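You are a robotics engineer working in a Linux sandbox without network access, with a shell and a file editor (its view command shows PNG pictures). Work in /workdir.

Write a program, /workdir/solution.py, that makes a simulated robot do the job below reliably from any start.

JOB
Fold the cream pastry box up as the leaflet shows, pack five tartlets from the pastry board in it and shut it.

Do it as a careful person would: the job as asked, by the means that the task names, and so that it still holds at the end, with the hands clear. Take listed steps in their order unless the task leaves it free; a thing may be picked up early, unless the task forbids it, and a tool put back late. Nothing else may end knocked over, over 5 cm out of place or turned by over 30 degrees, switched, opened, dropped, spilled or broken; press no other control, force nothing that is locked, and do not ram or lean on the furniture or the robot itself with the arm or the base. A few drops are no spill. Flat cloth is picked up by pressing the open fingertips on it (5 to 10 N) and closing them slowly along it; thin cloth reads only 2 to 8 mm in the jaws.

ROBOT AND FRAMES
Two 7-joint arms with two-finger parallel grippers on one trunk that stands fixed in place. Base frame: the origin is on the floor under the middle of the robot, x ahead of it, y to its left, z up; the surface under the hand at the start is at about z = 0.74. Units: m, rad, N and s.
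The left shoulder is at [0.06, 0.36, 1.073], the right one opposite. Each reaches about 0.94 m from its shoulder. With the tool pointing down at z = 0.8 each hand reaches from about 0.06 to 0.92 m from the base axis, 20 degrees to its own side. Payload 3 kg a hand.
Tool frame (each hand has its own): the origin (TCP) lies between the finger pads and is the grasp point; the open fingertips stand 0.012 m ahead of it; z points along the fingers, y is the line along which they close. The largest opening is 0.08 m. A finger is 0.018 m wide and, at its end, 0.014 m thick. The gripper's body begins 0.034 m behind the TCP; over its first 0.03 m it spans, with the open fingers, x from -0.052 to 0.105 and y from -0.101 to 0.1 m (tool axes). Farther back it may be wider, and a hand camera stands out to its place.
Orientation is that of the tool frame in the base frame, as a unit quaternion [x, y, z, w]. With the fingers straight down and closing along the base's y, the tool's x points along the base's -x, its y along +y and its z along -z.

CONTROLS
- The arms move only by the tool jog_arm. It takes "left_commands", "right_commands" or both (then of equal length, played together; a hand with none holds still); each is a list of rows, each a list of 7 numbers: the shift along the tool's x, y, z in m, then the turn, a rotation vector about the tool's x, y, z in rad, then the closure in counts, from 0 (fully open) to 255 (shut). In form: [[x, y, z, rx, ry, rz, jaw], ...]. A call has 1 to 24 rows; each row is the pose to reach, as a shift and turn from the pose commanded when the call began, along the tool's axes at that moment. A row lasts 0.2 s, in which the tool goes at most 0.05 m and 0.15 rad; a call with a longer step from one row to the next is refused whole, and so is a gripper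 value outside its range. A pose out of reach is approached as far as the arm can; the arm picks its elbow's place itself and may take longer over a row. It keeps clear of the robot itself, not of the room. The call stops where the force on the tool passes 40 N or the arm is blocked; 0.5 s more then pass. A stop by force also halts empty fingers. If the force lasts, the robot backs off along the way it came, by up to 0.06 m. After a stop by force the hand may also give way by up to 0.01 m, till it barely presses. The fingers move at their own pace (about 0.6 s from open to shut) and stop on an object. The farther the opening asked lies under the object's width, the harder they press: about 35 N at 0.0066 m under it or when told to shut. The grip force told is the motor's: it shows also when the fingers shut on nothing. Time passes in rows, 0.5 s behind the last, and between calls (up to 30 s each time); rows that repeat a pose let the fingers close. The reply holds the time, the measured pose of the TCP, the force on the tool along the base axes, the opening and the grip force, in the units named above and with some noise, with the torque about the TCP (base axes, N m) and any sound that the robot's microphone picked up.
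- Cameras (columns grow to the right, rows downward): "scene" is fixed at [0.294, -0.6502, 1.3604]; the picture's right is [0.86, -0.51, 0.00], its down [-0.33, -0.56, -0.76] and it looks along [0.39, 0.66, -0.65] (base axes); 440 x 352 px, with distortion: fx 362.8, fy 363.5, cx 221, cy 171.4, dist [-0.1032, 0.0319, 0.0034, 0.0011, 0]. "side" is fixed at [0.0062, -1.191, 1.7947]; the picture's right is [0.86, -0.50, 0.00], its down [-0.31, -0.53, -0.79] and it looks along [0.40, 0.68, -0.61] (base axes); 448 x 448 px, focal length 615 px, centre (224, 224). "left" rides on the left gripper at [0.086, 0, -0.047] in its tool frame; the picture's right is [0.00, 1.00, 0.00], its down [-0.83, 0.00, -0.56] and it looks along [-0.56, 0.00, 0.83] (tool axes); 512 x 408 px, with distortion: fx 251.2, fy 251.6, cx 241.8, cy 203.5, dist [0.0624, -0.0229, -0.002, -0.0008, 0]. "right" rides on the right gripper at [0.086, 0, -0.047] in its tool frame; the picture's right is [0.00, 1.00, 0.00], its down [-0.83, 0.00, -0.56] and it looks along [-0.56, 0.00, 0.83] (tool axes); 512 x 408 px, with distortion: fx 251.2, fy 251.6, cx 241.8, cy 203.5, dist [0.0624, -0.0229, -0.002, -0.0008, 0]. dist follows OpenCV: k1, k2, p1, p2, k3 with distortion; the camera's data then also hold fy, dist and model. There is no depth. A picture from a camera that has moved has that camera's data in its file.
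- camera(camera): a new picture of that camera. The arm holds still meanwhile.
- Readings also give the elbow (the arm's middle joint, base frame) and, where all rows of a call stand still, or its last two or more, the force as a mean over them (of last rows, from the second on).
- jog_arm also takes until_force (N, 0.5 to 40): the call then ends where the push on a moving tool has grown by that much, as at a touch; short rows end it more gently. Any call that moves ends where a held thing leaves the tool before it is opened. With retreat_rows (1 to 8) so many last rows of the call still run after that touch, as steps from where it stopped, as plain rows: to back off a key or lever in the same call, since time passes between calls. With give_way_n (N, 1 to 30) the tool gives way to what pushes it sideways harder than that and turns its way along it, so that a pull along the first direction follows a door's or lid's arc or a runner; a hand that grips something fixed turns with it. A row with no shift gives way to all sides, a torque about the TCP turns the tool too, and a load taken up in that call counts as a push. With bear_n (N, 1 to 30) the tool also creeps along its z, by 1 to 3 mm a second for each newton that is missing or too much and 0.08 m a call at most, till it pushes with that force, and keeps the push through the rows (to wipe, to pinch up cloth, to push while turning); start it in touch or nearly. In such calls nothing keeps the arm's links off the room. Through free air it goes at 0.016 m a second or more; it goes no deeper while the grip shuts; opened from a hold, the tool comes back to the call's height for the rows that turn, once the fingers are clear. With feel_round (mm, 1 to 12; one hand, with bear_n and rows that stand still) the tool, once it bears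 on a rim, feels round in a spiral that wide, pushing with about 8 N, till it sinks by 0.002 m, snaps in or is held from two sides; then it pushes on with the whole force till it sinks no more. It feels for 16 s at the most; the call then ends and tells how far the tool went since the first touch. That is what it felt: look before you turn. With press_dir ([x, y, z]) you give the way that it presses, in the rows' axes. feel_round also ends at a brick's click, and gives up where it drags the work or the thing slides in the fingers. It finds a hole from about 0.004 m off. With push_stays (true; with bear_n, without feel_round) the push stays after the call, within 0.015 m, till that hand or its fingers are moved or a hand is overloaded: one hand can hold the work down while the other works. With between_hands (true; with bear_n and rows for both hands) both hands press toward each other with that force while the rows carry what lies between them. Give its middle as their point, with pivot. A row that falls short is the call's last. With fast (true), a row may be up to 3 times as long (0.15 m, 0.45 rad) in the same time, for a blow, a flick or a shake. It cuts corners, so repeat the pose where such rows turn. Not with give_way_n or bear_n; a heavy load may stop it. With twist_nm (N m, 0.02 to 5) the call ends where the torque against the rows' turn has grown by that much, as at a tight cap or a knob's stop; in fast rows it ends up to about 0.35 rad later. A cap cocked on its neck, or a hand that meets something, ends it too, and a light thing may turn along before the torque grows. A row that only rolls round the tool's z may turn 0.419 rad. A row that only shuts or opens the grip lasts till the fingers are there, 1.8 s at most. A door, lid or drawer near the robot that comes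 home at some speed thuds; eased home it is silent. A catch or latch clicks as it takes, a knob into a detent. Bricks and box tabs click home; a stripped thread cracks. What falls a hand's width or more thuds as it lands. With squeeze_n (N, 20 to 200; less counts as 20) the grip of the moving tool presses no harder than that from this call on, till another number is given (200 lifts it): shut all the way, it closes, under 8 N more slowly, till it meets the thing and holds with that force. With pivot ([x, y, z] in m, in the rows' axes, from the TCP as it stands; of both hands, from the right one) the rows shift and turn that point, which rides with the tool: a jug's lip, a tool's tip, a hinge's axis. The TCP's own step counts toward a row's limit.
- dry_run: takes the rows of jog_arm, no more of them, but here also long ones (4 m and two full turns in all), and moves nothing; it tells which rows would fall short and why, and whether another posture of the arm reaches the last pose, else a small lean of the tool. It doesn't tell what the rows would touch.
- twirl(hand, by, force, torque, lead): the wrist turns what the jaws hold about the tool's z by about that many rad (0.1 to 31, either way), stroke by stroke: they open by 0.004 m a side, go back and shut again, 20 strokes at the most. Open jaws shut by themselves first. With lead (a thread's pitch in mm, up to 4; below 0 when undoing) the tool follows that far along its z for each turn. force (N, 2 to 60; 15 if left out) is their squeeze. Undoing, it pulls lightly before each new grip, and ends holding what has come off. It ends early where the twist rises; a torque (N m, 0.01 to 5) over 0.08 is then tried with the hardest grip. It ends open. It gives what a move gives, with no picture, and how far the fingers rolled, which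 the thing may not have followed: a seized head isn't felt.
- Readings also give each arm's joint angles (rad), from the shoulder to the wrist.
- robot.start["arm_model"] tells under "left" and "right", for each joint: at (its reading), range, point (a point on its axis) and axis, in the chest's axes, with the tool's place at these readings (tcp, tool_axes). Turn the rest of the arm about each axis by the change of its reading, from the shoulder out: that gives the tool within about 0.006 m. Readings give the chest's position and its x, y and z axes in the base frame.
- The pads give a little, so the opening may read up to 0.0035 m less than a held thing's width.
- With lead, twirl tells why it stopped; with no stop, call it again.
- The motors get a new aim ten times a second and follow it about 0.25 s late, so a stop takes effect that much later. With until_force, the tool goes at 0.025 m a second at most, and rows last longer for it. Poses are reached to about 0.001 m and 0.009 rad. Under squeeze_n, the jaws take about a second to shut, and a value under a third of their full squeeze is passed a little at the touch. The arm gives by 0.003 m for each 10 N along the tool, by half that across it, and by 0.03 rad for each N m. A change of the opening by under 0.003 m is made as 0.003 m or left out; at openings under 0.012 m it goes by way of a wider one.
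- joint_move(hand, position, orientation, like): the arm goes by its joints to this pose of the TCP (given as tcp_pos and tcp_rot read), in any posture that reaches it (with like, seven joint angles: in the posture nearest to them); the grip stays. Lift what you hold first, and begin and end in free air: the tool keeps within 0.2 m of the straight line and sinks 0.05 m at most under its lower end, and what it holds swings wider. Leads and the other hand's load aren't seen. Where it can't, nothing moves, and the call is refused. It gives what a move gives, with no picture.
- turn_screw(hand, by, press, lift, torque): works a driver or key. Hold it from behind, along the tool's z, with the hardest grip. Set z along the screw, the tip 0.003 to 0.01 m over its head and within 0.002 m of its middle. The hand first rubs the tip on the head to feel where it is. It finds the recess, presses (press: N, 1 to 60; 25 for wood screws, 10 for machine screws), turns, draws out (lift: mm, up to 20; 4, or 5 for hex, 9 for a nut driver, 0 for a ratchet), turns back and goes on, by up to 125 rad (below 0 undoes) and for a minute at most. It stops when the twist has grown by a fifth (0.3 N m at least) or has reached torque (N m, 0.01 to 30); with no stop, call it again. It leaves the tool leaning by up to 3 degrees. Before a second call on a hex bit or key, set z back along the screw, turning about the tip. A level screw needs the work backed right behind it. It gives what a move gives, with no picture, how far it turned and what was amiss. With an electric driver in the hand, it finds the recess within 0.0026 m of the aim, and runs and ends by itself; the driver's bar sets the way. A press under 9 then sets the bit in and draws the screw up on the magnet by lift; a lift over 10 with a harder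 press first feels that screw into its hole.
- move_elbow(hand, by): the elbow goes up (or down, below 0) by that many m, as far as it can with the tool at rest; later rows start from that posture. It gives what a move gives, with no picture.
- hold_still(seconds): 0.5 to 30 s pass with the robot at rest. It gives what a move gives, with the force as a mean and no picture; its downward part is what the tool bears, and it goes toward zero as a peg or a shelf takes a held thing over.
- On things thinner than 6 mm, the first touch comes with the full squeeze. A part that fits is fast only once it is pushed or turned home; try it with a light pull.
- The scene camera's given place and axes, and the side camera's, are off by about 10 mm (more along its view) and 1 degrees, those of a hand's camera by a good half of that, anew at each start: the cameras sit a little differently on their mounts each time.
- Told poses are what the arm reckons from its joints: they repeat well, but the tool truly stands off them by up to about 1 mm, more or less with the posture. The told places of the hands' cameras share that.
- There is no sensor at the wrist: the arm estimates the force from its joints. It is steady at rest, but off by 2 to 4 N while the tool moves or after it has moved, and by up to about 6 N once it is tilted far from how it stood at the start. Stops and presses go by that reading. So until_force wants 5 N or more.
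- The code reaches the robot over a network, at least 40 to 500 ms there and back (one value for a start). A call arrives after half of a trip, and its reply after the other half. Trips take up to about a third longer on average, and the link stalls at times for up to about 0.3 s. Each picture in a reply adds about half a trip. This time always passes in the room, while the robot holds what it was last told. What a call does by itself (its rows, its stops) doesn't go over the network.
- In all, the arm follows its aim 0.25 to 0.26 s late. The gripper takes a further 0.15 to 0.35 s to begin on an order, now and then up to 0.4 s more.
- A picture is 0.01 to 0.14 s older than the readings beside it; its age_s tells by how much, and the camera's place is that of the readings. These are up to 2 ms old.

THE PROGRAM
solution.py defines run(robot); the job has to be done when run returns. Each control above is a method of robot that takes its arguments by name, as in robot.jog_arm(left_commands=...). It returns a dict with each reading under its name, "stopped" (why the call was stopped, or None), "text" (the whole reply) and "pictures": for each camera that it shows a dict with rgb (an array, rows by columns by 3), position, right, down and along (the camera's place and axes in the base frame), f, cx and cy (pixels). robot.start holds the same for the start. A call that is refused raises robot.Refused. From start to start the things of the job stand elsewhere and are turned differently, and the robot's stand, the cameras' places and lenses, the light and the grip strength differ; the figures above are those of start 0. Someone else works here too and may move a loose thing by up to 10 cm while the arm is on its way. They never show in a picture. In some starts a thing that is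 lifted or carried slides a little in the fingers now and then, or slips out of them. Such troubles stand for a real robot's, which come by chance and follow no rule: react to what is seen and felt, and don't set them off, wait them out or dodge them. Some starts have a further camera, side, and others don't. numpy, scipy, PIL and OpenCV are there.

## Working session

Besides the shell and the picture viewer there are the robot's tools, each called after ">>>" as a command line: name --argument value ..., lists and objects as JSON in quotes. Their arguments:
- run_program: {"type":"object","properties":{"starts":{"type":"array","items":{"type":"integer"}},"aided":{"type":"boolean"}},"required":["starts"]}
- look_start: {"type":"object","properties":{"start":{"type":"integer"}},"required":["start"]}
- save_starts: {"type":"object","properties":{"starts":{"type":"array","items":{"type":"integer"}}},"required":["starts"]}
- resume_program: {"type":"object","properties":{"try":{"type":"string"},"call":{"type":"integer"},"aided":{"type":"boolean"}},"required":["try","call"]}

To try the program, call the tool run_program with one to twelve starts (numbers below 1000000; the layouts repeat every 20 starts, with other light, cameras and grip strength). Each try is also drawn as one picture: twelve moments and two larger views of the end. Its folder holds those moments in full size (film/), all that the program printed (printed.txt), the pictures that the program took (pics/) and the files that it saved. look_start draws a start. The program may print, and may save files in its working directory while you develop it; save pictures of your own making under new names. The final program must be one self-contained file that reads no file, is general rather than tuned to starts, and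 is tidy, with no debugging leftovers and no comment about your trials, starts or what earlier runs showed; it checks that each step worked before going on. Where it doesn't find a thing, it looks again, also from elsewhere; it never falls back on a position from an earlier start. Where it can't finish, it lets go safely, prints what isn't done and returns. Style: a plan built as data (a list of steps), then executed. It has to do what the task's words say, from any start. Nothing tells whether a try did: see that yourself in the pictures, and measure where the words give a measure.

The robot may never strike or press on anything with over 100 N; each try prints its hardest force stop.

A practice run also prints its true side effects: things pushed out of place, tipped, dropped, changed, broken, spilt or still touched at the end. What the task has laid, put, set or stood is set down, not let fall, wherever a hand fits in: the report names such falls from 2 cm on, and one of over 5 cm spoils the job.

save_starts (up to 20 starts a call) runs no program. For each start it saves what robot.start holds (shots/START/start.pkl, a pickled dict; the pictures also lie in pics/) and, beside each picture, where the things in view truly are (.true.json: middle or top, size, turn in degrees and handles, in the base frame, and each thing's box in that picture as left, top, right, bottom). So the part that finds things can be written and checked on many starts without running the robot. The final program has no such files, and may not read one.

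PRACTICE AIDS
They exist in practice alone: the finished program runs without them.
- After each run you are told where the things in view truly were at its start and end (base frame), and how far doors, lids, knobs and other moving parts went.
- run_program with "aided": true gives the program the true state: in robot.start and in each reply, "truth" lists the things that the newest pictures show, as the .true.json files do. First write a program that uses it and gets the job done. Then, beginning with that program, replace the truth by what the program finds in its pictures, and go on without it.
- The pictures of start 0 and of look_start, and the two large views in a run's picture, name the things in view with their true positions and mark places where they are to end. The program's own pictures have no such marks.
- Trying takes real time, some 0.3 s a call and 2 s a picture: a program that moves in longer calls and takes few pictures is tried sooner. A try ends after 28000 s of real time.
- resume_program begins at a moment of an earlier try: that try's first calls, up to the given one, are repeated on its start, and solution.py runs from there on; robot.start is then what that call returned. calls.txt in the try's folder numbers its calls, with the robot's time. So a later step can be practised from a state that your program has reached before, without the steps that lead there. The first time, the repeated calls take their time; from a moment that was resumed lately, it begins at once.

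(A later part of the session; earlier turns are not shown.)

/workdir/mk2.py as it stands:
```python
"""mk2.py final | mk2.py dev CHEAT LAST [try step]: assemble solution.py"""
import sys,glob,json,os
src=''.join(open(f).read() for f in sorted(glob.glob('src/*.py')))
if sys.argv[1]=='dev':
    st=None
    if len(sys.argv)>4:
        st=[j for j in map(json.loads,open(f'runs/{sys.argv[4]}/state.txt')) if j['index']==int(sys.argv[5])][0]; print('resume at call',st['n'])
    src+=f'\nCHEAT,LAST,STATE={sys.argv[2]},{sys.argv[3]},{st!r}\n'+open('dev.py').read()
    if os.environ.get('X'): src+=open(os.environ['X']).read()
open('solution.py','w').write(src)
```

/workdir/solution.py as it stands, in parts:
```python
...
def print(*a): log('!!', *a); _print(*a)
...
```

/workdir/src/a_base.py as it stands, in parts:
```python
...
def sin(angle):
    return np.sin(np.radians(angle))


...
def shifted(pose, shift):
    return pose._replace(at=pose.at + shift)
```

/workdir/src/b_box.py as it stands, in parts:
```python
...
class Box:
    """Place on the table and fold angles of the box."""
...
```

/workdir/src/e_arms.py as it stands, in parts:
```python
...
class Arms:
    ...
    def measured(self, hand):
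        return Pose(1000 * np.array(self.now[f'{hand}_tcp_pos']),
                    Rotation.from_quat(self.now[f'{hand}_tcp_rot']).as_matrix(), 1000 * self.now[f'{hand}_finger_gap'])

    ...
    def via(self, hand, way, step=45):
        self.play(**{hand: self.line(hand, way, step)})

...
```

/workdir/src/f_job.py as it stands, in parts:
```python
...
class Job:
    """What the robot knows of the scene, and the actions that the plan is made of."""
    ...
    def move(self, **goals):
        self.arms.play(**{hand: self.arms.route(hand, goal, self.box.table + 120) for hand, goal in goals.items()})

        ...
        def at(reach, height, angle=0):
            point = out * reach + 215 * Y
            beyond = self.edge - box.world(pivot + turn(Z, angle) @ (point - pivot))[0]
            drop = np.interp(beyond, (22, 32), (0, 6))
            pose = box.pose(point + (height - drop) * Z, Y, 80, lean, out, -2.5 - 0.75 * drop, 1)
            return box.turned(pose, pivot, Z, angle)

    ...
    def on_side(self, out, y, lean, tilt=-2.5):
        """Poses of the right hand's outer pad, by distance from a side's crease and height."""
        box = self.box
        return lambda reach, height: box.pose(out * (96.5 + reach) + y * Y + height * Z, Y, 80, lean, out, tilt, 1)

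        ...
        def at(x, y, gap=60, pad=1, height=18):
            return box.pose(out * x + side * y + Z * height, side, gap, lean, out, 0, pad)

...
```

>>> run_program --starts '[118,63,101,114]' --aided true

```text
start 118: the program ran to its end; ended at 4007 s after 1005 calls; force stops 0; side effects: none; picture: runs/076_start118/film.png
truly, at the start (base frame, m): cream pastry box middle [0.638, -0.123, 0.741], turned -162.0 degrees; tartlet middle [0.753, 0.302, 0.761], turned 32.0 degrees; cream pastry box inside top [0.639, -0.125, 0.743], turned -162.0 degrees; tartlet middle [0.638, 0.207, 0.761], turned 57.0 degrees; tartlet middle [0.701, 0.142, 0.761], turned -18.0 degrees; tartlet middle [0.727, 0.222, 0.761], turned 7.0 degrees; tartlet middle [0.664, 0.287, 0.761], turned 82.0 degrees; cream pastry box right side middle [0.523, -0.16, 0.741], turned to 0.0 degrees (shut 90.0, open 0.0); pastry board middle [0.689, 0.235, 0.746], turned -18.0 degrees; cream pastry box back wall middle [0.668, -0.217, 0.741], turned to -0.0 degrees (shut 90.0, open 0.0); cream pastry box right back ear middle [0.553, -0.253, 0.741], turned to 0.0 degrees (shut 90.0, open 0.0); cream pastry box front wall middle [0.609, -0.029, 0.741], turned to -0.0 degrees (shut 90.0, open 0.0); cream pastry box right front ear middle [0.493, -0.064, 0.741], turned to -0.0 degrees (shut 90.0, open 0.0); cream pastry box lid middle [0.696, -0.305, 0.741], turned to 0.0 degrees (shut 90.0, open 0.0); cream pastry box right lid wing middle [0.592, -0.342, 0.741], turned to 0.0 degrees (shut 90.0, open 0.0); cream pastry box wall top middle [0.6, -0.003, 0.741], turned to -0.0 degrees (shut 90.0, open 0.0)
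truly, at the end (base frame, m): cream pastry box middle [0.562, -0.173, 0.742], turned -179.0 degrees; tartlet middle [0.753, 0.302, 0.761], turned 32.0 degrees; cream pastry box inside top [0.562, -0.175, 0.743], turned -179.0 degrees; tartlet middle [0.638, 0.207, 0.761], turned 57.0 degrees; tartlet middle [0.701, 0.142, 0.761], turned -18.0 degrees; tartlet middle [0.727, 0.222, 0.761], turned 7.0 degrees; tartlet middle [0.664, 0.287, 0.761], turned 82.0 degrees; cream pastry box lid flap middle [0.569, -0.453, 0.742], turned to -0.0 degrees (shut 90.0, open 0.0); cream pastry box lid middle [0.567, -0.364, 0.742], turned to 0.1 degrees (shut 90.0, open 0.0); cream pastry box left lid wing middle [0.677, -0.364, 0.742], turned to 0.2 degrees (shut 90.0, open 0.0); pastry board middle [0.689, 0.235, 0.746], turned -18.0 degrees; cream pastry box left back ear middle [0.679, -0.268, 0.757], turned to -0.0 degrees (shut 90.0, open 0.0); cream pastry box back wall middle [0.564, -0.271, 0.742], turned to -0.0 degrees (shut 90.0, open 0.0); cream pastry box right lid wing middle [0.457, -0.37, 0.742], turned to 0.1 degrees (shut 90.0, open 0.0); cream pastry box right back ear middle [0.449, -0.273, 0.756], turned to -0.0 degrees (shut 90.0, open 0.0); cream pastry box left side middle [0.677, -0.17, 0.757], turned to 39.6 degrees (shut 90.0, open 0.0)
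truly, parts that move: cream pastry box right side turns from 90 (shut) to 0 (open) degrees: 0 at the start, -1 to 71.6 on the way, 38.3 at the end; cream pastry box back wall turns from 90 (shut) to 0 (open) degrees: -0 at the start, -0.1 to -0 on the way, -0 at the end; cream pastry box right back ear turns from 90 (shut) to 0 (open) degrees: 0 at the start, 0 to 0 on the way, -0 at the end; cream pastry box front wall turns from 90 (shut) to 0 (open) degrees: -0 at the start, -0.1 to -0 on the way, -0 at the end; cream pastry box right front ear turns from 90 (shut) to 0 (open) degrees: -0 at the start, -0.1 to -0 on the way, -0.1 at the end; cream pastry box lid turns from 90 (shut) to 0 (open) degrees: 0 at the start, 0 to 0.3 on the way, 0.1 at the end; cream pastry box right lid wing turns from 90 (shut) to 0 (open) degrees: 0 at the start, 0 to 0.1 on the way, 0.1 at the end; cream pastry box wall top turns from 90 (shut) to 0 (open) degrees: -0 at the start, -0 to 0.5 on the way, 0.5 at the end

start 63: the program ran to its end; ended at 4019 s after 986 calls; force stops 0; side effects: none; picture: runs/076_start63/film.png
truly, at the start (base frame, m): cream pastry box middle [0.682, -0.168, 0.741], turned 178.0 degrees; tartlet middle [0.595, 0.139, 0.761], turned -10.0 degrees; cream pastry box inside top [0.682, -0.17, 0.743], turned 178.0 degrees; tartlet middle [0.679, 0.145, 0.761], turned 15.0 degrees; tartlet middle [0.727, 0.069, 0.761], turned -35.0 degrees; tartlet middle [0.56, 0.055, 0.761], turned -85.0 degrees; tartlet middle [0.644, 0.062, 0.761], turned -60.0 degrees; pastry board middle [0.64, 0.102, 0.746], turned -85.0 degrees; cream pastry box right side middle [0.561, -0.164, 0.741], turned to 0.0 degrees (shut 90.0, open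 0.0); cream pastry box right front ear middle [0.565, -0.064, 0.741], turned to -0.0 degrees (shut 90.0, open 0.0); cream pastry box right back ear middle [0.558, -0.262, 0.741], turned to 0.0 degrees (shut 90.0, open 0.0); cream pastry box inner wall middle [0.687, -0.016, 0.741], turned to 0.0 degrees (shut 90.0, open 0.0); cream pastry box wall top middle [0.686, -0.043, 0.741], turned to -0.0 degrees (shut 90.0, open 0.0); cream pastry box back wall middle [0.678, -0.266, 0.741], turned to -0.0 degrees (shut 90.0, open 0.0); cream pastry box front wall middle [0.685, -0.07, 0.741], turned to -0.0 degrees (shut 90.0, open 0.0); cream pastry box right lid wing middle [0.565, -0.359, 0.741], turned to 0.0 degrees (shut 90.0, open 0.0)
truly, at the end (base frame, m): cream pastry box middle [0.554, -0.202, 0.742], turned -177.0 degrees; tartlet middle [0.595, 0.139, 0.761], turned -10.0 degrees; cream pastry box inside top [0.555, -0.204, 0.743], turned -177.0 degrees; tartlet middle [0.679, 0.145, 0.761], turned 15.0 degrees; tartlet middle [0.727, 0.069, 0.761], turned -35.0 degrees; tartlet middle [0.56, 0.055, 0.761], turned -85.0 degrees; tartlet middle [0.644, 0.062, 0.761], turned -60.0 degrees; cream pastry box left lid wing middle [0.674, -0.391, 0.742], turned to 0.1 degrees (shut 90.0, open 0.0); cream pastry box lid middle [0.564, -0.393, 0.742], turned to 0.1 degrees (shut 90.0, open 0.0); cream pastry box lid flap middle [0.568, -0.482, 0.742], turned to -0.0 degrees (shut 90.0, open 0.0); cream pastry box left back ear middle [0.674, -0.294, 0.757], turned to -0.0 degrees (shut 90.0, open 0.0); cream pastry box back wall middle [0.559, -0.3, 0.742], turned to -0.0 degrees (shut 90.0, open 0.0); pastry board middle [0.64, 0.102, 0.746], turned -85.0 degrees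; cream pastry box right lid wing middle [0.454, -0.401, 0.742], turned to 0.1 degrees (shut 90.0, open 0.0); cream pastry box right back ear middle [0.444, -0.305, 0.756], turned to -0.0 degrees (shut 90.0, open 0.0); cream pastry box left side middle [0.67, -0.197, 0.757], turned to 39.3 degrees (shut 90.0, open 0.0)
truly, parts that move: cream pastry box right side turns from 90 (shut) to 0 (open) degrees: 0 at the start, -0.9 to 72.9 on the way, 39.2 at the end; cream pastry box right front ear turns from 90 (shut) to 0 (open) degrees: -0 at the start, -0.1 to -0 on the way, -0.1 at the end; cream pastry box right back ear turns from 90 (shut) to 0 (open) degrees: 0 at the start, 0 to 0 on the way, -0 at the end; cream pastry box inner wall turns from 90 (shut) to 0 (open) degrees: 0 at the start, -0.1 to 0 on the way, -0.1 at the end; cream pastry box wall top turns from 90 (shut) to 0 (open) degrees: -0 at the start, -0 to 0.4 on the way, 0.4 at the end; cream pastry box back wall turns from 90 (shut) to 0 (open) degrees: -0 at the start, -0 to -0 on the way, -0 at the end; cream pastry box front wall turns from 90 (shut) to 0 (open) degrees: -0 at the start, -0 to -0 on the way, -0 at the end; cream pastry box right lid wing turns from 90 (shut) to 0 (open) degrees: 0 at the start, 0 to 0.1 on the way, 0.1 at the end

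start 101: the program ran to its end; ended at 4023 s after 1034 calls; force stops 0; side effects: none; picture: runs/076_start101/film.png
truly, at the start (base frame, m): cream pastry box middle [0.592, -0.176, 0.741], turned 169.0 degrees; tartlet middle [0.627, 0.204, 0.761], turned -88.0 degrees; cream pastry box inside top [0.591, -0.177, 0.743], turned 169.0 degrees; tartlet middle [0.697, 0.261, 0.761], turned -13.0 degrees; tartlet middle [0.704, 0.171, 0.761], turned -63.0 degrees; tartlet middle [0.62, 0.294, 0.761], turned -38.0 degrees; tartlet middle [0.549, 0.238, 0.761], turned -113.0 degrees; cream pastry box left side middle [0.71, -0.199, 0.741], turned to 0.0 degrees (shut 90.0, open 0.0); pastry board middle [0.642, 0.241, 0.746], turned -113.0 degrees; cream pastry box left back ear middle [0.691, -0.295, 0.741], turned to 0.0 degrees (shut 90.0, open 0.0); cream pastry box back wall middle [0.573, -0.272, 0.741], turned to -0.0 degrees (shut 90.0, open 0.0); cream pastry box left front ear middle [0.729, -0.101, 0.741], turned to -0.0 degrees (shut 90.0, open 0.0); cream pastry box front wall middle [0.611, -0.079, 0.741], turned to -0.0 degrees (shut 90.0, open 0.0); cream pastry box left lid wing middle [0.662, -0.388, 0.741], turned to 0.0 degrees (shut 90.0, open 0.0); cream pastry box lid middle [0.555, -0.363, 0.741], turned to 0.0 degrees (shut 90.0, open 0.0); cream pastry box wall top middle [0.616, -0.052, 0.741], turned to -0.0 degrees (shut 90.0, open 0.0)
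truly, at the end (base frame, m): cream pastry box middle [0.552, -0.183, 0.742], turned -178.0 degrees; tartlet middle [0.627, 0.204, 0.761], turned -88.0 degrees; cream pastry box inside top [0.552, -0.184, 0.743], turned -178.0 degrees; tartlet middle [0.697, 0.261, 0.761], turned -13.0 degrees; tartlet middle [0.704, 0.171, 0.761], turned -63.0 degrees; tartlet middle [0.62, 0.294, 0.761], turned -38.0 degrees; tartlet middle [0.549, 0.238, 0.761], turned -113.0 degrees; cream pastry box lid flap middle [0.565, -0.462, 0.742], turned to -0.0 degrees (shut 90.0, open 0.0); cream pastry box left lid wing middle [0.671, -0.372, 0.742], turned to 0.1 degrees (shut 90.0, open 0.0); cream pastry box lid middle [0.561, -0.374, 0.742], turned to 0.1 degrees (shut 90.0, open 0.0); pastry board middle [0.642, 0.241, 0.746], turned -113.0 degrees; cream pastry box left back ear middle [0.672, -0.275, 0.757], turned to -0.0 degrees (shut 90.0, open 0.0); cream pastry box back wall middle [0.557, -0.281, 0.742], turned to -0.0 degrees (shut 90.0, open 0.0); cream pastry box right lid wing middle [0.451, -0.382, 0.742], turned to 0.2 degrees (shut 90.0, open 0.0); cream pastry box right back ear middle [0.441, -0.285, 0.756], turned to -0.0 degrees (shut 90.0, open 0.0); cream pastry box left side middle [0.667, -0.178, 0.757], turned to 39.4 degrees (shut 90.0, open 0.0)
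truly, parts that move: cream pastry box left side turns from 90 (shut) to 0 (open) degrees: 0 at the start, 0 to 74.9 on the way, 39.4 at the end; cream pastry box left back ear turns from 90 (shut) to 0 (open) degrees: 0 at the start, 0 to 0 on the way, -0 at the end; cream pastry box back wall turns from 90 (shut) to 0 (open) degrees: -0 at the start, -0 to -0 on the way, -0 at the end; cream pastry box left front ear turns from 90 (shut) to 0 (open) degrees: -0 at the start, -0.1 to -0 on the way, -0.1 at the end; cream pastry box front wall turns from 90 (shut) to 0 (open) degrees: -0 at the start, -0.1 to -0 on the way, 0 at the end; cream pastry box left lid wing turns from 90 (shut) to 0 (open) degrees: 0 at the start, 0 to 0.1 on the way, 0.1 at the end; cream pastry box lid turns from 90 (shut) to 0 (open) degrees: 0 at the start, 0 to 0.3 on the way, 0.1 at the end; cream pastry box wall top turns from 90 (shut) to 0 (open) degrees: -0 at the start, -0 to 0.5 on the way, 0.5 at the end

start 114: the program ran to its end; ended at 4008 s after 1024 calls; force stops 0; side effects: none; picture: runs/076_start114/film.png
truly, at the start (base frame, m): cream pastry box middle [0.679, -0.044, 0.741], turned 176.0 degrees; tartlet middle [0.591, 0.275, 0.761], turned 111.0 degrees; cream pastry box inside top [0.679, -0.046, 0.743], turned 176.0 degrees; tartlet middle [0.63, 0.356, 0.761], turned 61.0 degrees; tartlet middle [0.541, 0.343, 0.761], turned 136.0 degrees; tartlet middle [0.581, 0.424, 0.761], turned 86.0 degrees; tartlet middle [0.68, 0.289, 0.761], turned 36.0 degrees; cream pastry box right side middle [0.558, -0.035, 0.741], turned to 0.0 degrees (shut 90.0, open 0.0); cream pastry box right back ear middle [0.551, -0.133, 0.741], turned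 to 0.0 degrees (shut 90.0, open 0.0); cream pastry box right front ear middle [0.566, 0.065, 0.741], turned to -0.0 degrees (shut 90.0, open 0.0); cream pastry box right lid wing middle [0.554, -0.23, 0.741], turned to 0.0 degrees (shut 90.0, open 0.0); pastry board middle [0.598, 0.333, 0.746], turned 36.0 degrees; cream pastry box back wall middle [0.671, -0.142, 0.741], turned to -0.0 degrees (shut 90.0, open 0.0); cream pastry box front wall middle [0.686, 0.054, 0.741], turned to -0.0 degrees (shut 90.0, open 0.0); cream pastry box wall top middle [0.688, 0.081, 0.741], turned to -0.0 degrees (shut 90.0, open 0.0); cream pastry box lid middle [0.664, -0.235, 0.741], turned to 0.0 degrees (shut 90.0, open 0.0)
truly, at the end (base frame, m): cream pastry box middle [0.56, -0.184, 0.742], turned -177.0 degrees; tartlet middle [0.591, 0.275, 0.761], turned 111.0 degrees; cream pastry box inside top [0.56, -0.186, 0.743], turned -177.0 degrees; tartlet middle [0.63, 0.356, 0.761], turned 61.0 degrees; tartlet middle [0.541, 0.343, 0.761], turned 136.0 degrees; tartlet middle [0.581, 0.424, 0.761], turned 86.0 degrees; tartlet middle [0.68, 0.289, 0.761], turned 36.0 degrees; cream pastry box lid flap middle [0.576, -0.463, 0.742], turned to -0.0 degrees (shut 90.0, open 0.0); cream pastry box lid middle [0.571, -0.375, 0.742], turned to 0.1 degrees (shut 90.0, open 0.0); cream pastry box left lid wing middle [0.681, -0.371, 0.742], turned to 0.1 degrees (shut 90.0, open 0.0); cream pastry box left back ear middle [0.681, -0.275, 0.756], turned to -0.0 degrees (shut 90.0, open 0.0); cream pastry box back wall middle [0.566, -0.282, 0.742], turned to -0.0 degrees (shut 90.0, open 0.0); cream pastry box right lid wing middle [0.461, -0.385, 0.742], turned to 0.2 degrees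 (shut 90.0, open 0.0); pastry board middle [0.598, 0.333, 0.746], turned 36.0 degrees; cream pastry box right back ear middle [0.45, -0.289, 0.756], turned to -0.0 degrees (shut 90.0, open 0.0); cream pastry box left side middle [0.675, -0.177, 0.757], turned to 38.5 degrees (shut 90.0, open 0.0)
truly, parts that move: cream pastry box right side turns from 90 (shut) to 0 (open) degrees: 0 at the start, 0 to 71.9 on the way, 38.4 at the end; cream pastry box right back ear turns from 90 (shut) to 0 (open) degrees: 0 at the start, 0 to 0 on the way, -0 at the end; cream pastry box right front ear turns from 90 (shut) to 0 (open) degrees: -0 at the start, -0.1 to -0 on the way, -0.1 at the end; cream pastry box right lid wing turns from 90 (shut) to 0 (open) degrees: 0 at the start, 0 to 0.2 on the way, 0.2 at the end; cream pastry box back wall turns from 90 (shut) to 0 (open) degrees: -0 at the start, -0 to -0 on the way, -0 at the end; cream pastry box front wall turns from 90 (shut) to 0 (open) degrees: -0 at the start, -0.1 to -0 on the way, -0 at the end; cream pastry box wall top turns from 90 (shut) to 0 (open) degrees: -0 at the start, -0 to 0.5 on the way, 0.5 at the end; cream pastry box lid turns from 90 (shut) to 0 (open) degrees: 0 at the start, 0 to 0.3 on the way, 0.1 at the end
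```

```bash
cd /workdir && cat > tmp/x_hold1.py <<'E'
def run(robot):
    np.set_printoptions(suppress=True, precision=3, linewidth=200)
    job = Job(robot); arms = job.arms; job.box = Box(539, -178, 182, 740.2)
    def show(tag):
        r = arms.now; print(tag, r['time_s'], arms.measured('left').at.round(1), np.array(r['left_ft_force']), np.array(r['left_joint angles']), arms.measured('right').at.round(), (r['stopped'] or '')[:90])
    show('start')
    robot.camera(camera='right')
    home = arms.aim['right']; at = job.on_side(-X, -20, 20)
    for i in range(12):
        try:
            job.move(right=at(52, 48 * sin(37) + 4)); show(i)
            job.move(right=home)
        except Failed as e:
            show('FAIL'); break
    arms.via('left', [shifted(arms.aim['left'], 30 * Z)], 8)
E
cat src/a_base.py src/b_box.py src/c_see.py src/d_table.py src/e_arms.py src/f_job.py tmp/x_hold1.py > solution.py
```

```text
(no output)
```

>>> resume_program --try "072_start118" --call 92

```text
start 118: the program ran to its end; ended at 211 s after 26 calls; force stops 0; side effects: none; picture: runs/077_start118/film.png
truly, at the start (base frame, m): cream pastry box middle [0.638, -0.123, 0.741], turned -162.0 degrees; tartlet middle [0.753, 0.302, 0.761], turned 32.0 degrees; cream pastry box inside top [0.639, -0.125, 0.743], turned -162.0 degrees; tartlet middle [0.638, 0.207, 0.761], turned 57.0 degrees; tartlet middle [0.701, 0.142, 0.761], turned -18.0 degrees; tartlet middle [0.727, 0.222, 0.761], turned 7.0 degrees; tartlet middle [0.664, 0.287, 0.761], turned 82.0 degrees; cream pastry box right side middle [0.523, -0.16, 0.741], turned to 0.0 degrees (shut 90.0, open 0.0); pastry board middle [0.689, 0.235, 0.746], turned -18.0 degrees; cream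 pastry box back wall middle [0.668, -0.217, 0.741], turned to -0.0 degrees (shut 90.0, open 0.0); cream pastry box right back ear middle [0.553, -0.253, 0.741], turned to 0.0 degrees (shut 90.0, open 0.0); cream pastry box front wall middle [0.609, -0.029, 0.741], turned to -0.0 degrees (shut 90.0, open 0.0); cream pastry box right front ear middle [0.493, -0.064, 0.741], turned to -0.0 degrees (shut 90.0, open 0.0); cream pastry box lid middle [0.696, -0.305, 0.741], turned to 0.0 degrees (shut 90.0, open 0.0); cream pastry box right lid wing middle [0.592, -0.342, 0.741], turned to 0.0 degrees (shut 90.0, open 0.0); cream pastry box wall top middle [0.6, -0.003, 0.741], turned to -0.0 degrees (shut 90.0, open 0.0)
truly, at the end (base frame, m): cream pastry box middle [0.538, -0.178, 0.742], turned -178.0 degrees; tartlet middle [0.753, 0.302, 0.761], turned 32.0 degrees; cream pastry box inside top [0.538, -0.179, 0.743], turned -178.0 degrees; tartlet middle [0.638, 0.207, 0.761], turned 57.0 degrees; tartlet middle [0.701, 0.142, 0.761], turned -18.0 degrees; tartlet middle [0.727, 0.222, 0.761], turned 7.0 degrees; tartlet middle [0.664, 0.287, 0.761], turned 82.0 degrees; cream pastry box wall top middle [0.535, -0.052, 0.742], turned to 0.4 degrees (shut 90.0, open 0.0); cream pastry box front wall middle [0.535, -0.079, 0.742], turned to -0.0 degrees (shut 90.0, open 0.0); cream pastry box inner wall middle [0.534, -0.025, 0.742], turned to -0.0 degrees (shut 90.0, open 0.0); cream pastry box right front ear middle [0.42, -0.081, 0.757], turned to -0.0 degrees (shut 90.0, open 0.0); cream pastry box left front ear middle [0.65, -0.075, 0.757], turned to 0.0 degrees (shut 90.0, open 0.0); cream pastry box right side middle [0.423, -0.181, 0.757], turned to 38.8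 degrees (shut 90.0, open 0.0); cream pastry box left side middle [0.653, -0.175, 0.757], turned to 40.6 degrees (shut 90.0, open 0.0); cream pastry box back wall middle [0.541, -0.276, 0.741], turned to 0.0 degrees (shut 90.0, open 0.0); cream pastry box right back ear middle [0.426, -0.279, 0.757], turned to 0.0 degrees (shut 90.0, open 0.0)
truly, parts that move: cream pastry box right side turns from 90 (shut) to 0 (open) degrees: 0 at the start, -1.7 to 72.9 on the way, 38.8 at the end; cream pastry box back wall turns from 90 (shut) to 0 (open) degrees: -0 at the start, -0 to -0 on the way, 0 at the end; cream pastry box right back ear turns from 90 (shut) to 0 (open) degrees: 0 at the start, 0 to 0 on the way, 0 at the end; cream pastry box front wall turns from 90 (shut) to 0 (open) degrees: -0 at the start, -0 to -0 on the way, -0 at the end; cream pastry box right front ear turns from 90 (shut) to 0 (open) degrees: -0 at the start, -0 to -0 on the way, -0 at the end; cream pastry box lid turns from 90 (shut) to 0 (open) degrees: 0 at the start, 0 to 0 on the way, 0 at the end; cream pastry box right lid wing turns from 90 (shut) to 0 (open) degrees: 0 at the start, 0 to 0 on the way, 0 at the end; cream pastry box wall top turns from 90 (shut) to 0 (open) degrees: -0 at the start, -0 to 0.4 on the way, 0.4 at the end
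start 160.9 [534.  -64.4 756.7] [-6.4  4.9 23.8] [ 0.117  0.859  0.546  1.953 -0.476  0.283 -0.635] [ 539. -277.  917.] 
0 163.7 [534.2 -64.6 756.7] [-6.5  5.  23.7] [ 0.117  0.86   0.546  1.951 -0.476  0.284 -0.635] [ 648. -159.  789.] 
1 167.7 [534.5 -64.8 756.7] [-5.   3.4 22.2] [ 0.117  0.86   0.546  1.951 -0.476  0.284 -0.637] [ 647. -159.  788.] 
2 171.8 [534.5 -64.8 756.7] [-4.3  2.5 22.6] [ 0.115  0.86   0.546  1.951 -0.476  0.283 -0.637] [ 647. -159.  789.] 
3 175.7 [534.5 -64.8 756.7] [-3.1  3.9 23.3] [ 0.117  0.86   0.546  1.951 -0.476  0.283 -0.637] [ 647. -159.  788.] 
4 179.6 [534.8 -64.7 756.9] [-3.9  4.7 23.9] [ 0.117  0.86   0.546  1.951 -0.476  0.283 -0.637] [ 647. -159.  789.] 
5 183.6 [534.8 -64.8 756.9] [-2.4  3.7 21.4] [ 0.117  0.86   0.546  1.951 -0.476  0.283 -0.637] [ 647. -159.  788.] 
6 187.5 [534.8 -64.8 756.9] [-3.4  3.9 23.3] [ 0.117  0.86   0.546  1.95  -0.476  0.283 -0.637] [ 648. -159.  789.] 
7 191.5 [534.8 -64.8 756.9] [-2.5  3.1 21.4] [ 0.117  0.86   0.546  1.951 -0.476  0.283 -0.637] [ 648. -160.  788.] 
8 195.4 [534.8 -64.8 756.9] [-3.4  3.9 23.4] [ 0.117  0.86   0.546  1.951 -0.476  0.283 -0.637] [ 647. -160.  788.] 
9 199.4 [534.9 -64.8 756.9] [-3.   3.5 22.3] [ 0.117  0.86   0.546  1.951 -0.476  0.283 -0.637] [ 647. -160.  789.] 
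10 203.3 [534.9 -64.8 756.9] [-3.1  3.8 22.9] [ 0.117  0.86   0.546  1.951 -0.476  0.283 -0.637] [ 647. -159.  788.] 
11 207.2 [534.9 -64.8 756.9] [-3.5  3.6 23.3] [ 0.119  0.86   0.546  1.951 -0.475  0.283 -0.637] [ 647. -160.  788.]
```

```bash
cd /workdir && python3 mk2.py final && cmp solution.py tmp/final_v2.py && echo restored
```

```text
restored
```

>>> run_program --starts '[120,121,122,123,124,125,126,127,128,129,130,131]'

```text
start 120: the program ran to its end; ended at 772 s after 406 calls; force stops 0; side effects: none; picture: runs/078_start120/film.png
truly, at the start (base frame, m): cream pastry box middle [0.665, -0.058, 0.741], turned 169.0 degrees; tartlet middle [0.637, 0.191, 0.761], turned -83.0 degrees; cream pastry box inside top [0.665, -0.059, 0.743], turned 169.0 degrees; tartlet middle [0.717, 0.164, 0.761], turned -58.0 degrees; tartlet middle [0.557, 0.217, 0.761], turned -108.0 degrees; tartlet middle [0.702, 0.253, 0.761], turned -8.0 degrees; tartlet middle [0.622, 0.28, 0.761], turned -33.0 degrees; cream pastry box right back ear middle [0.528, -0.131, 0.741], turned to 0.0 degrees (shut 90.0, open 0.0); cream pastry box right lid wing middle [0.52, -0.228, 0.741], turned to 0.0 degrees (shut 90.0, open 0.0); cream pastry box back wall middle [0.646, -0.154, 0.741], turned to -0.0 degrees (shut 90.0, open 0.0); cream pastry box lid middle [0.629, -0.246, 0.741], turned to 0.0 degrees (shut 90.0, open 0.0); cream pastry box right side middle [0.546, -0.035, 0.741], turned to 0.0 degrees (shut 90.0, open 0.0); cream pastry box lid flap middle [0.612, -0.333, 0.741], turned to 0.0 degrees (shut 90.0, open 0.0); cream pastry box left back ear middle [0.765, -0.176, 0.741], turned to 0.0 degrees (shut 90.0, open 0.0); cream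 pastry box left lid wing middle [0.736, -0.269, 0.741], turned to 0.0 degrees (shut 90.0, open 0.0); cream pastry box right front ear middle [0.565, 0.063, 0.741], turned to -0.0 degrees (shut 90.0, open 0.0)
truly, at the end (base frame, m): cream pastry box middle [0.584, -0.072, 0.741], turned -179.0 degrees; tartlet middle [0.544, -0.113, 0.752], turned 179.0 degrees; cream pastry box inside top [0.584, -0.073, 0.743], turned -179.0 degrees; tartlet middle [0.627, -0.112, 0.752], turned -115.0 degrees; tartlet middle [0.542, -0.04, 0.752], turned -156.0 degrees; tartlet middle [0.626, -0.04, 0.752], turned -87.0 degrees; tartlet middle [0.586, -0.074, 0.752], turned -42.0 degrees; pastry board middle [0.65, 0.229, 0.746], turned -108.0 degrees; cream pastry box wall top middle [0.583, -0.001, 0.789], turned to 93.9 degrees (shut 90.0, open 0.0); cream pastry box front wall middle [0.583, 0.003, 0.766], turned to 89.4 degrees (shut 90.0, open 0.0); cream pastry box inner wall middle [0.583, -0.004, 0.765], turned to 85.3 degrees (shut 90.0, open 0.0); cream pastry box left front ear middle [0.651, 0.0, 0.766], turned to 89.6 degrees (shut 90.0, open 0.0); cream pastry box lid flap middle [0.583, -0.009, 0.768], turned to 86.3 degrees (shut 90.0, open 0.0); cream pastry box right front ear middle [0.516, -0.002, 0.766], turned to 89.6 degrees (shut 90.0, open 0.0); cream pastry box back wall middle [0.586, -0.147, 0.766], turned to 87.4 degrees (shut 90.0, open 0.0); cream pastry box left back ear middle [0.655, -0.141, 0.766], turned to 89.4 degrees (shut 90.0, open 0.0)
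truly, parts that move: cream pastry box right back ear turns from 90 (shut) to 0 (open) degrees: 0 at the start, -2 to 156.6 on the way, 89.4 at the end; cream pastry box right lid wing turns from 90 (shut) to 0 (open) degrees: 0 at the start, 0 to 152.5 on the way, 88.9 at the end; cream pastry box back wall turns from 90 (shut) to 0 (open) degrees: -0 at the start, -0.6 to 90.5 on the way, 87.4 at the end; cream pastry box lid turns from 90 (shut) to 0 (open) degrees: 0 at the start, -0.2 to 93.3 on the way, 93.3 at the end; cream pastry box right side turns from 90 (shut) to 0 (open) degrees: 0 at the start, 0 to 135.8 on the way, 89.8 at the end; cream pastry box lid flap turns from 90 (shut) to 0 (open) degrees: 0 at the start, 0 to 99.1 on the way, 86.3 at the end; cream pastry box left back ear turns from 90 (shut) to 0 (open) degrees: 0 at the start, -2.5 to 157 on the way, 89.4 at the end; cream pastry box left lid wing turns from 90 (shut) to 0 (open) degrees: 0 at the start, 0 to 151 on the way, 88.7 at the end
Done: the box is folded, packed and shut.

start 121: the program ran to its end; ended at 789 s after 401 calls; force stops 0; side effects: none; picture: runs/078_start121/film.png
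truly, at the start (base frame, m): cream pastry box middle [0.592, -0.176, 0.741], turned 169.0 degrees; tartlet middle [0.627, 0.204, 0.761], turned -88.0 degrees; cream pastry box inside top [0.591, -0.177, 0.743], turned 169.0 degrees; tartlet middle [0.697, 0.261, 0.761], turned -13.0 degrees; tartlet middle [0.704, 0.171, 0.761], turned -63.0 degrees; tartlet middle [0.62, 0.294, 0.761], turned -38.0 degrees; tartlet middle [0.549, 0.238, 0.761], turned -113.0 degrees; cream pastry box back wall middle [0.573, -0.272, 0.741], turned to -0.0 degrees (shut 90.0, open 0.0); cream pastry box front wall middle [0.611, -0.079, 0.741], turned to -0.0 degrees (shut 90.0, open 0.0); cream pastry box right side middle [0.473, -0.153, 0.741], turned to 0.0 degrees (shut 90.0, open 0.0); cream pastry box left side middle [0.71, -0.199, 0.741], turned to 0.0 degrees (shut 90.0, open 0.0); cream pastry box wall top middle [0.616, -0.052, 0.741], turned to -0.0 degrees (shut 90.0, open 0.0); cream pastry box right back ear middle [0.455, -0.248, 0.741], turned to 0.0 degrees (shut 90.0, open 0.0); cream pastry box left back ear middle [0.691, -0.295, 0.741], turned to 0.0 degrees (shut 90.0, open 0.0); cream pastry box inner wall middle [0.621, -0.026, 0.741], turned to 0.0 degrees (shut 90.0, open 0.0); cream pastry box right front ear middle [0.493, -0.054, 0.741], turned to -0.0 degrees (shut 90.0, open 0.0)
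truly, at the end (base frame, m): cream pastry box middle [0.58, -0.074, 0.741], turned -179.0 degrees; cream pastry box inside top [0.58, -0.076, 0.743], turned -179.0 degrees; tartlet middle [0.622, -0.114, 0.752], turned -122.0 degrees; tartlet middle [0.537, -0.043, 0.752], turned -162.0 degrees; tartlet middle [0.621, -0.044, 0.752], turned -94.0 degrees; tartlet middle [0.579, -0.08, 0.752], turned -46.0 degrees; pastry board middle [0.642, 0.241, 0.746], turned -113.0 degrees; cream pastry box wall top middle [0.579, -0.003, 0.79], turned to 89.3 degrees (shut 90.0, open 0.0); cream pastry box front wall middle [0.579, 0.0, 0.766], turned to 89.4 degrees (shut 90.0, open 0.0); cream pastry box left front ear middle [0.646, -0.002, 0.766], turned to 89.6 degrees (shut 90.0, open 0.0); cream pastry box inner wall middle [0.579, -0.007, 0.766], turned to 89.8 degrees (shut 90.0, open 0.0); cream pastry box lid flap middle [0.579, -0.011, 0.768], turned to 86.1 degrees (shut 90.0, open 0.0); cream pastry box back wall middle [0.581, -0.149, 0.766], turned to 87.4 degrees (shut 90.0, open 0.0); cream pastry box left back ear middle [0.651, -0.144, 0.766], turned to 89.4 degrees (shut 90.0, open 0.0); cream pastry box lid middle [0.58, -0.081, 0.788], turned to 93.5 degrees (shut 90.0, open 0.0); cream pastry box right back ear middle [0.512, -0.146, 0.765], turned to 89.4 degrees (shut 90.0, open 0.0)
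truly, parts that move: cream pastry box back wall turns from 90 (shut) to 0 (open) degrees: -0 at the start, -0.3 to 90.5 on the way, 87.4 at the end; cream pastry box front wall turns from 90 (shut) to 0 (open) degrees: -0 at the start, -0.1 to 91.3 on the way, 89.4 at the end; cream pastry box right side turns from 90 (shut) to 0 (open) degrees: 0 at the start, 0 to 135.2 on the way, 89.9 at the end; cream pastry box left side turns from 90 (shut) to 0 (open) degrees: 0 at the start, 0 to 136 on the way, 89.2 at the end; cream pastry box wall top turns from 90 (shut) to 0 (open) degrees: -0 at the start, -0 to 97.1 on the way, 89.3 at the end; cream pastry box right back ear turns from 90 (shut) to 0 (open) degrees: 0 at the start, -1.1 to 152.5 on the way, 89.4 at the end; cream pastry box left back ear turns from 90 (shut) to 0 (open) degrees: 0 at the start, -2.2 to 153.2 on the way, 89.4 at the end; cream pastry box inner wall turns from 90 (shut) to 0 (open) degrees: 0 at the start, 0 to 108.3 on the way, 89.8 at the end
Done: the box is folded, packed and shut.

start 122: the program ran to its end; ended at 812 s after 407 calls; force stops 0; side effects: none; picture: runs/078_start122/film.png
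truly, at the start (base frame, m): cream pastry box middle [0.658, -0.16, 0.741], turned -180.0 degrees; tartlet middle [0.653, 0.28, 0.761], turned -178.0 degrees; cream pastry box inside top [0.659, -0.161, 0.743], turned -180.0 degrees; tartlet middle [0.686, 0.357, 0.761], turned 157.0 degrees; tartlet middle [0.743, 0.287, 0.761], turned -128.0 degrees; tartlet middle [0.62, 0.203, 0.761], turned -153.0 degrees; tartlet middle [0.71, 0.21, 0.761], turned -103.0 degrees; pastry board middle [0.69, 0.264, 0.746], turned 157.0 degrees; cream pastry box right side middle [0.538, -0.161, 0.741], turned to 0.0 degrees (shut 90.0, open 0.0); cream pastry box right front ear middle [0.537, -0.061, 0.741], turned to -0.0 degrees (shut 90.0, open 0.0); cream pastry box front wall middle [0.658, -0.061, 0.741], turned to -0.0 degrees (shut 90.0, open 0.0); cream pastry box right back ear middle [0.539, -0.258, 0.741], turned to 0.0 degrees (shut 90.0, open 0.0); cream pastry box wall top middle [0.658, -0.034, 0.741], turned to -0.0 degrees (shut 90.0, open 0.0); cream pastry box inner wall middle [0.657, -0.007, 0.741], turned to -0.0 degrees (shut 90.0, open 0.0); cream pastry box back wall middle [0.659, -0.258, 0.741], turned to -0.0 degrees (shut 90.0, open 0.0); cream pastry box right lid wing middle [0.55, -0.355, 0.741], turned to 0.0 degrees (shut 90.0, open 0.0)
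truly, at the end (base frame, m): cream pastry box middle [0.584, -0.074, 0.741], turned -179.0 degrees; tartlet middle [0.542, -0.117, 0.752], turned 163.0 degrees; cream pastry box inside top [0.584, -0.076, 0.743], turned -179.0 degrees; tartlet middle [0.626, -0.116, 0.752], turned 100.0 degrees; tartlet middle [0.542, -0.046, 0.752], turned 68.0 degrees; tartlet middle [0.626, -0.045, 0.752], turned -150.0 degrees; tartlet middle [0.586, -0.078, 0.752], turned -122.0 degrees; pastry board middle [0.69, 0.264, 0.746], turned 157.0 degrees; cream pastry box wall top middle [0.584, -0.003, 0.789], turned to 93.8 degrees (shut 90.0, open 0.0); cream pastry box front wall middle [0.584, 0.0, 0.766], turned to 89.4 degrees (shut 90.0, open 0.0); cream pastry box inner wall middle [0.584, -0.007, 0.765], turned to 85.3 degrees (shut 90.0, open 0.0); cream pastry box left front ear middle [0.651, -0.003, 0.766], turned to 89.6 degrees (shut 90.0, open 0.0); cream pastry box lid flap middle [0.584, -0.011, 0.767], turned to 86.0 degrees (shut 90.0, open 0.0); cream pastry box right front ear middle [0.516, -0.004, 0.766], turned to 89.6 degrees (shut 90.0, open 0.0); cream pastry box back wall middle [0.585, -0.149, 0.766], turned to 87.4 degrees (shut 90.0, open 0.0); cream pastry box left back ear middle [0.655, -0.144, 0.766], turned to 89.4 degrees (shut 90.0, open 0.0)
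truly, parts that move: cream pastry box right side turns from 90 (shut) to 0 (open) degrees: 0 at the start, -0.6 to 135.7 on the way, 89.8 at the end; cream pastry box right front ear turns from 90 (shut) to 0 (open) degrees: -0 at the start, -1.8 to 151.5 on the way, 89.6 at the end; cream pastry box front wall turns from 90 (shut) to 0 (open) degrees: -0 at the start, -0.1 to 91.2 on the way, 89.4 at the end; cream pastry box right back ear turns from 90 (shut) to 0 (open) degrees: 0 at the start, -1.8 to 157.6 on the way, 89.4 at the end; cream pastry box wall top turns from 90 (shut) to 0 (open) degrees: -0 at the start, -0 to 98.1 on the way, 93.8 at the end; cream pastry box inner wall turns from 90 (shut) to 0 (open) degrees: -0 at the start, -0 to 107.9 on the way, 85.3 at the end; cream pastry box back wall turns from 90 (shut) to 0 (open) degrees: -0 at the start, -0.7 to 90.6 on the way, 87.4 at the end; cream pastry box right lid wing turns from 90 (shut) to 0 (open) degrees: 0 at the start, 0 to 151.8 on the way, 89 at the end
shut the lid: the flap rests at 44 degrees
Done: the box is folded, packed and shut.

start 123: the program ran to its end; ended at 807 s after 392 calls; force stops 0; side effects: none; picture: runs/078_start123/film.png
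truly, at the start (base frame, m): cream pastry box middle [0.682, -0.168, 0.741], turned 178.0 degrees; tartlet middle [0.595, 0.139, 0.761], turned -10.0 degrees; cream pastry box inside top [0.682, -0.17, 0.743], turned 178.0 degrees; tartlet middle [0.679, 0.145, 0.761], turned 15.0 degrees; tartlet middle [0.727, 0.069, 0.761], turned -35.0 degrees; tartlet middle [0.56, 0.055, 0.761], turned -85.0 degrees; tartlet middle [0.644, 0.062, 0.761], turned -60.0 degrees; cream pastry box right back ear middle [0.558, -0.262, 0.741], turned to 0.0 degrees (shut 90.0, open 0.0); cream pastry box right side middle [0.561, -0.164, 0.741], turned to 0.0 degrees (shut 90.0, open 0.0); pastry board middle [0.64, 0.102, 0.746], turned -85.0 degrees; cream pastry box right lid wing middle [0.565, -0.359, 0.741], turned to 0.0 degrees (shut 90.0, open 0.0); cream pastry box back wall middle [0.678, -0.266, 0.741], turned to -0.0 degrees (shut 90.0, open 0.0); cream pastry box right front ear middle [0.565, -0.064, 0.741], turned to -0.0 degrees (shut 90.0, open 0.0); cream pastry box lid middle [0.675, -0.359, 0.741], turned to 0.0 degrees (shut 90.0, open 0.0); cream pastry box front wall middle [0.685, -0.07, 0.741], turned to -0.0 degrees (shut 90.0, open 0.0); cream pastry box wall top middle [0.686, -0.043, 0.741], turned to -0.0 degrees (shut 90.0, open 0.0)
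truly, at the end (base frame, m): cream pastry box middle [0.583, -0.078, 0.741], turned -178.0 degrees; tartlet middle [0.541, -0.12, 0.752], turned -77.0 degrees; cream pastry box inside top [0.583, -0.08, 0.743], turned -178.0 degrees; tartlet middle [0.625, -0.118, 0.752], turned -143.0 degrees; tartlet middle [0.539, -0.049, 0.752], turned -122.0 degrees; tartlet middle [0.624, -0.046, 0.752], turned -55.0 degrees; tartlet middle [0.583, -0.082, 0.752], turned -10.0 degrees; pastry board middle [0.64, 0.102, 0.746], turned -85.0 degrees; cream pastry box wall top middle [0.58, -0.007, 0.789], turned to 93.7 degrees (shut 90.0, open 0.0); cream pastry box front wall middle [0.58, -0.004, 0.766], turned to 89.4 degrees (shut 90.0, open 0.0); cream pastry box left front ear middle [0.648, -0.005, 0.766], turned to 89.6 degrees (shut 90.0, open 0.0); cream pastry box inner wall middle [0.581, -0.011, 0.765], turned to 85.5 degrees (shut 90.0, open 0.0); cream pastry box lid flap middle [0.581, -0.015, 0.769], turned to 86.8 degrees (shut 90.0, open 0.0); cream pastry box right front ear middle [0.513, -0.009, 0.766], turned to 89.6 degrees (shut 90.0, open 0.0); cream pastry box back wall middle [0.585, -0.153, 0.766], turned to 87.4 degrees (shut 90.0, open 0.0); cream pastry box left back ear middle [0.654, -0.147, 0.766], turned to 89.4 degrees (shut 90.0, open 0.0)
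truly, parts that move: cream pastry box right back ear turns from 90 (shut) to 0 (open) degrees: 0 at the start, -1.3 to 153.7 on the way, 89.4 at the end; cream pastry box right side turns from 90 (shut) to 0 (open) degrees: 0 at the start, -1.5 to 135.3 on the way, 89.7 at the end; cream pastry box right lid wing turns from 90 (shut) to 0 (open) degrees: 0 at the start, 0 to 153.1 on the way, 89.5 at the end; cream pastry box back wall turns from 90 (shut) to 0 (open) degrees: -0 at the start, -0.8 to 90.5 on the way, 87.4 at the end; cream pastry box right front ear turns from 90 (shut) to 0 (open) degrees: -0 at the start, -1.3 to 153.8 on the way, 89.6 at the end; cream pastry box lid turns from 90 (shut) to 0 (open) degrees: 0 at the start, -0.2 to 92.8 on the way, 92.8 at the end; cream pastry box front wall turns from 90 (shut) to 0 (open) degrees: -0 at the start, -0 to 91.2 on the way, 89.4 at the end; cream pastry box wall top turns from 90 (shut) to 0 (open) degrees: -0 at the start, -0 to 98.1 on the way, 93.7 at the end
Done: the box is folded, packed and shut.

start 124: the program ran to its end; ended at 977 s after 422 calls; force stops 0; side effects: none; picture: runs/078_start124/film.png
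truly, at the start (base frame, m): cream pastry box middle [0.68, -0.269, 0.741], turned 143.0 degrees; tartlet middle [0.587, 0.128, 0.761], turned 23.0 degrees; cream pastry box inside top [0.679, -0.27, 0.743], turned 143.0 degrees; tartlet middle [0.602, 0.039, 0.761], turned -52.0 degrees; tartlet middle [0.735, 0.142, 0.761], turned -2.0 degrees; tartlet middle [0.669, 0.091, 0.761], turned -27.0 degrees; tartlet middle [0.653, 0.18, 0.761], turned 48.0 degrees; cream pastry box right back ear middle [0.525, -0.273, 0.741], turned to 0.0 degrees (shut 90.0, open 0.0); cream pastry box right side middle [0.584, -0.196, 0.741], turned to 0.0 degrees (shut 90.0, open 0.0); cream pastry box right lid wing middle [0.474, -0.356, 0.741], turned to 0.0 degrees (shut 90.0, open 0.0); cream pastry box back wall middle [0.62, -0.347, 0.741], turned to -0.0 degrees (shut 90.0, open 0.0); cream pastry box right front ear middle [0.645, -0.116, 0.741], turned to -0.0 degrees (shut 90.0, open 0.0); cream pastry box lid middle [0.563, -0.421, 0.741], turned to 0.0 degrees (shut 90.0, open 0.0); pastry board middle [0.644, 0.122, 0.746], turned -52.0 degrees; cream pastry box front wall middle [0.739, -0.191, 0.741], turned to -0.0 degrees (shut 90.0, open 0.0); cream pastry box lid flap middle [0.51, -0.491, 0.741], turned to 0.0 degrees (shut 90.0, open 0.0)
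truly, at the end (base frame, m): cream pastry box middle [0.579, -0.109, 0.741], turned -177.0 degrees; tartlet middle [0.539, -0.153, 0.752], turned -41.0 degrees; cream pastry box inside top [0.579, -0.111, 0.743], turned -177.0 degrees; tartlet middle [0.624, -0.149, 0.752], turned -22.0 degrees; tartlet middle [0.536, -0.081, 0.752], turned -108.0 degrees; tartlet middle [0.62, -0.077, 0.752], turned -90.0 degrees; tartlet middle [0.581, -0.114, 0.752], turned 18.0 degrees; pastry board middle [0.644, 0.122, 0.746], turned -52.0 degrees; cream pastry box back wall middle [0.583, -0.184, 0.766], turned to 87.3 degrees (shut 90.0, open 0.0); cream pastry box wall top middle [0.576, -0.038, 0.789], turned to 92.3 degrees (shut 90.0, open 0.0); cream pastry box left back ear middle [0.653, -0.176, 0.766], turned to 89.4 degrees (shut 90.0, open 0.0); cream pastry box front wall middle [0.575, -0.035, 0.766], turned to 89.4 degrees (shut 90.0, open 0.0); cream pastry box right back ear middle [0.514, -0.184, 0.766], turned to 89.4 degrees (shut 90.0, open 0.0); cream pastry box left front ear middle [0.643, -0.035, 0.766], turned to 89.6 degrees (shut 90.0, open 0.0); cream pastry box inner wall middle [0.576, -0.042, 0.766], turned to 86.9 degrees (shut 90.0, open 0.0); cream pastry box lid flap middle [0.576, -0.046, 0.77], turned to 86.9 degrees (shut 90.0, open 0.0)
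truly, parts that move: cream pastry box right back ear turns from 90 (shut) to 0 (open) degrees: 0 at the start, -0.8 to 153.1 on the way, 89.4 at the end; cream pastry box right side turns from 90 (shut) to 0 (open) degrees: 0 at the start, -1.1 to 134.9 on the way, 89.7 at the end; cream pastry box right lid wing turns from 90 (shut) to 0 (open) degrees: 0 at the start, 0 to 149.6 on the way, 87.8 at the end; cream pastry box back wall turns from 90 (shut) to 0 (open) degrees: -0 at the start, -0.7 to 90.5 on the way, 87.3 at the end; cream pastry box right front ear turns from 90 (shut) to 0 (open) degrees: -0 at the start, -0.8 to 151.6 on the way, 89.6 at the end; cream pastry box lid turns from 90 (shut) to 0 (open) degrees: 0 at the start, -0.2 to 92.7 on the way, 92.7 at the end; cream pastry box front wall turns from 90 (shut) to 0 (open) degrees: -0 at the start, -0.1 to 91.1 on the way, 89.4 at the end; cream pastry box lid flap turns from 90 (shut) to 0 (open) degrees: 0 at the start, 0 to 100.8 on the way, 86.9 at the end
Done: the box is folded, packed and shut.

start 125: the program ran to its end; ended at 825 s after 415 calls; force stops 0; side effects: none; picture: runs/078_start125/film.png
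truly, at the start (base frame, m): cream pastry box middle [0.699, -0.012, 0.741], turned -170.0 degrees; tartlet middle [0.644, 0.298, 0.761], turned 157.0 degrees; cream pastry box inside top [0.699, -0.013, 0.743], turned -170.0 degrees; tartlet middle [0.805, 0.348, 0.761], turned 107.0 degrees; tartlet middle [0.789, 0.259, 0.761], turned -178.0 degrees; tartlet middle [0.725, 0.323, 0.761], turned 132.0 degrees; tartlet middle [0.708, 0.234, 0.761], turned -153.0 degrees; cream pastry box right side middle [0.58, -0.032, 0.741], turned to 0.0 degrees (shut 90.0, open 0.0); cream pastry box right front ear middle [0.563, 0.067, 0.741], turned to -0.0 degrees (shut 90.0, open 0.0); cream pastry box right back ear middle [0.596, -0.128, 0.741], turned to 0.0 degrees (shut 90.0, open 0.0); cream pastry box front wall middle [0.683, 0.085, 0.741], turned to -0.0 degrees (shut 90.0, open 0.0); cream pastry box wall top middle [0.678, 0.112, 0.741], turned to -0.0 degrees (shut 90.0, open 0.0); cream pastry box right lid wing middle [0.623, -0.222, 0.741], turned to 0.0 degrees (shut 90.0, open 0.0); cream pastry box back wall middle [0.715, -0.108, 0.741], turned to -0.0 degrees (shut 90.0, open 0.0); cream pastry box inner wall middle [0.673, 0.139, 0.741], turned to 0.0 degrees (shut 90.0, open 0.0); cream pastry box lid middle [0.731, -0.2, 0.741], turned to 0.0 degrees (shut 90.0, open 0.0)
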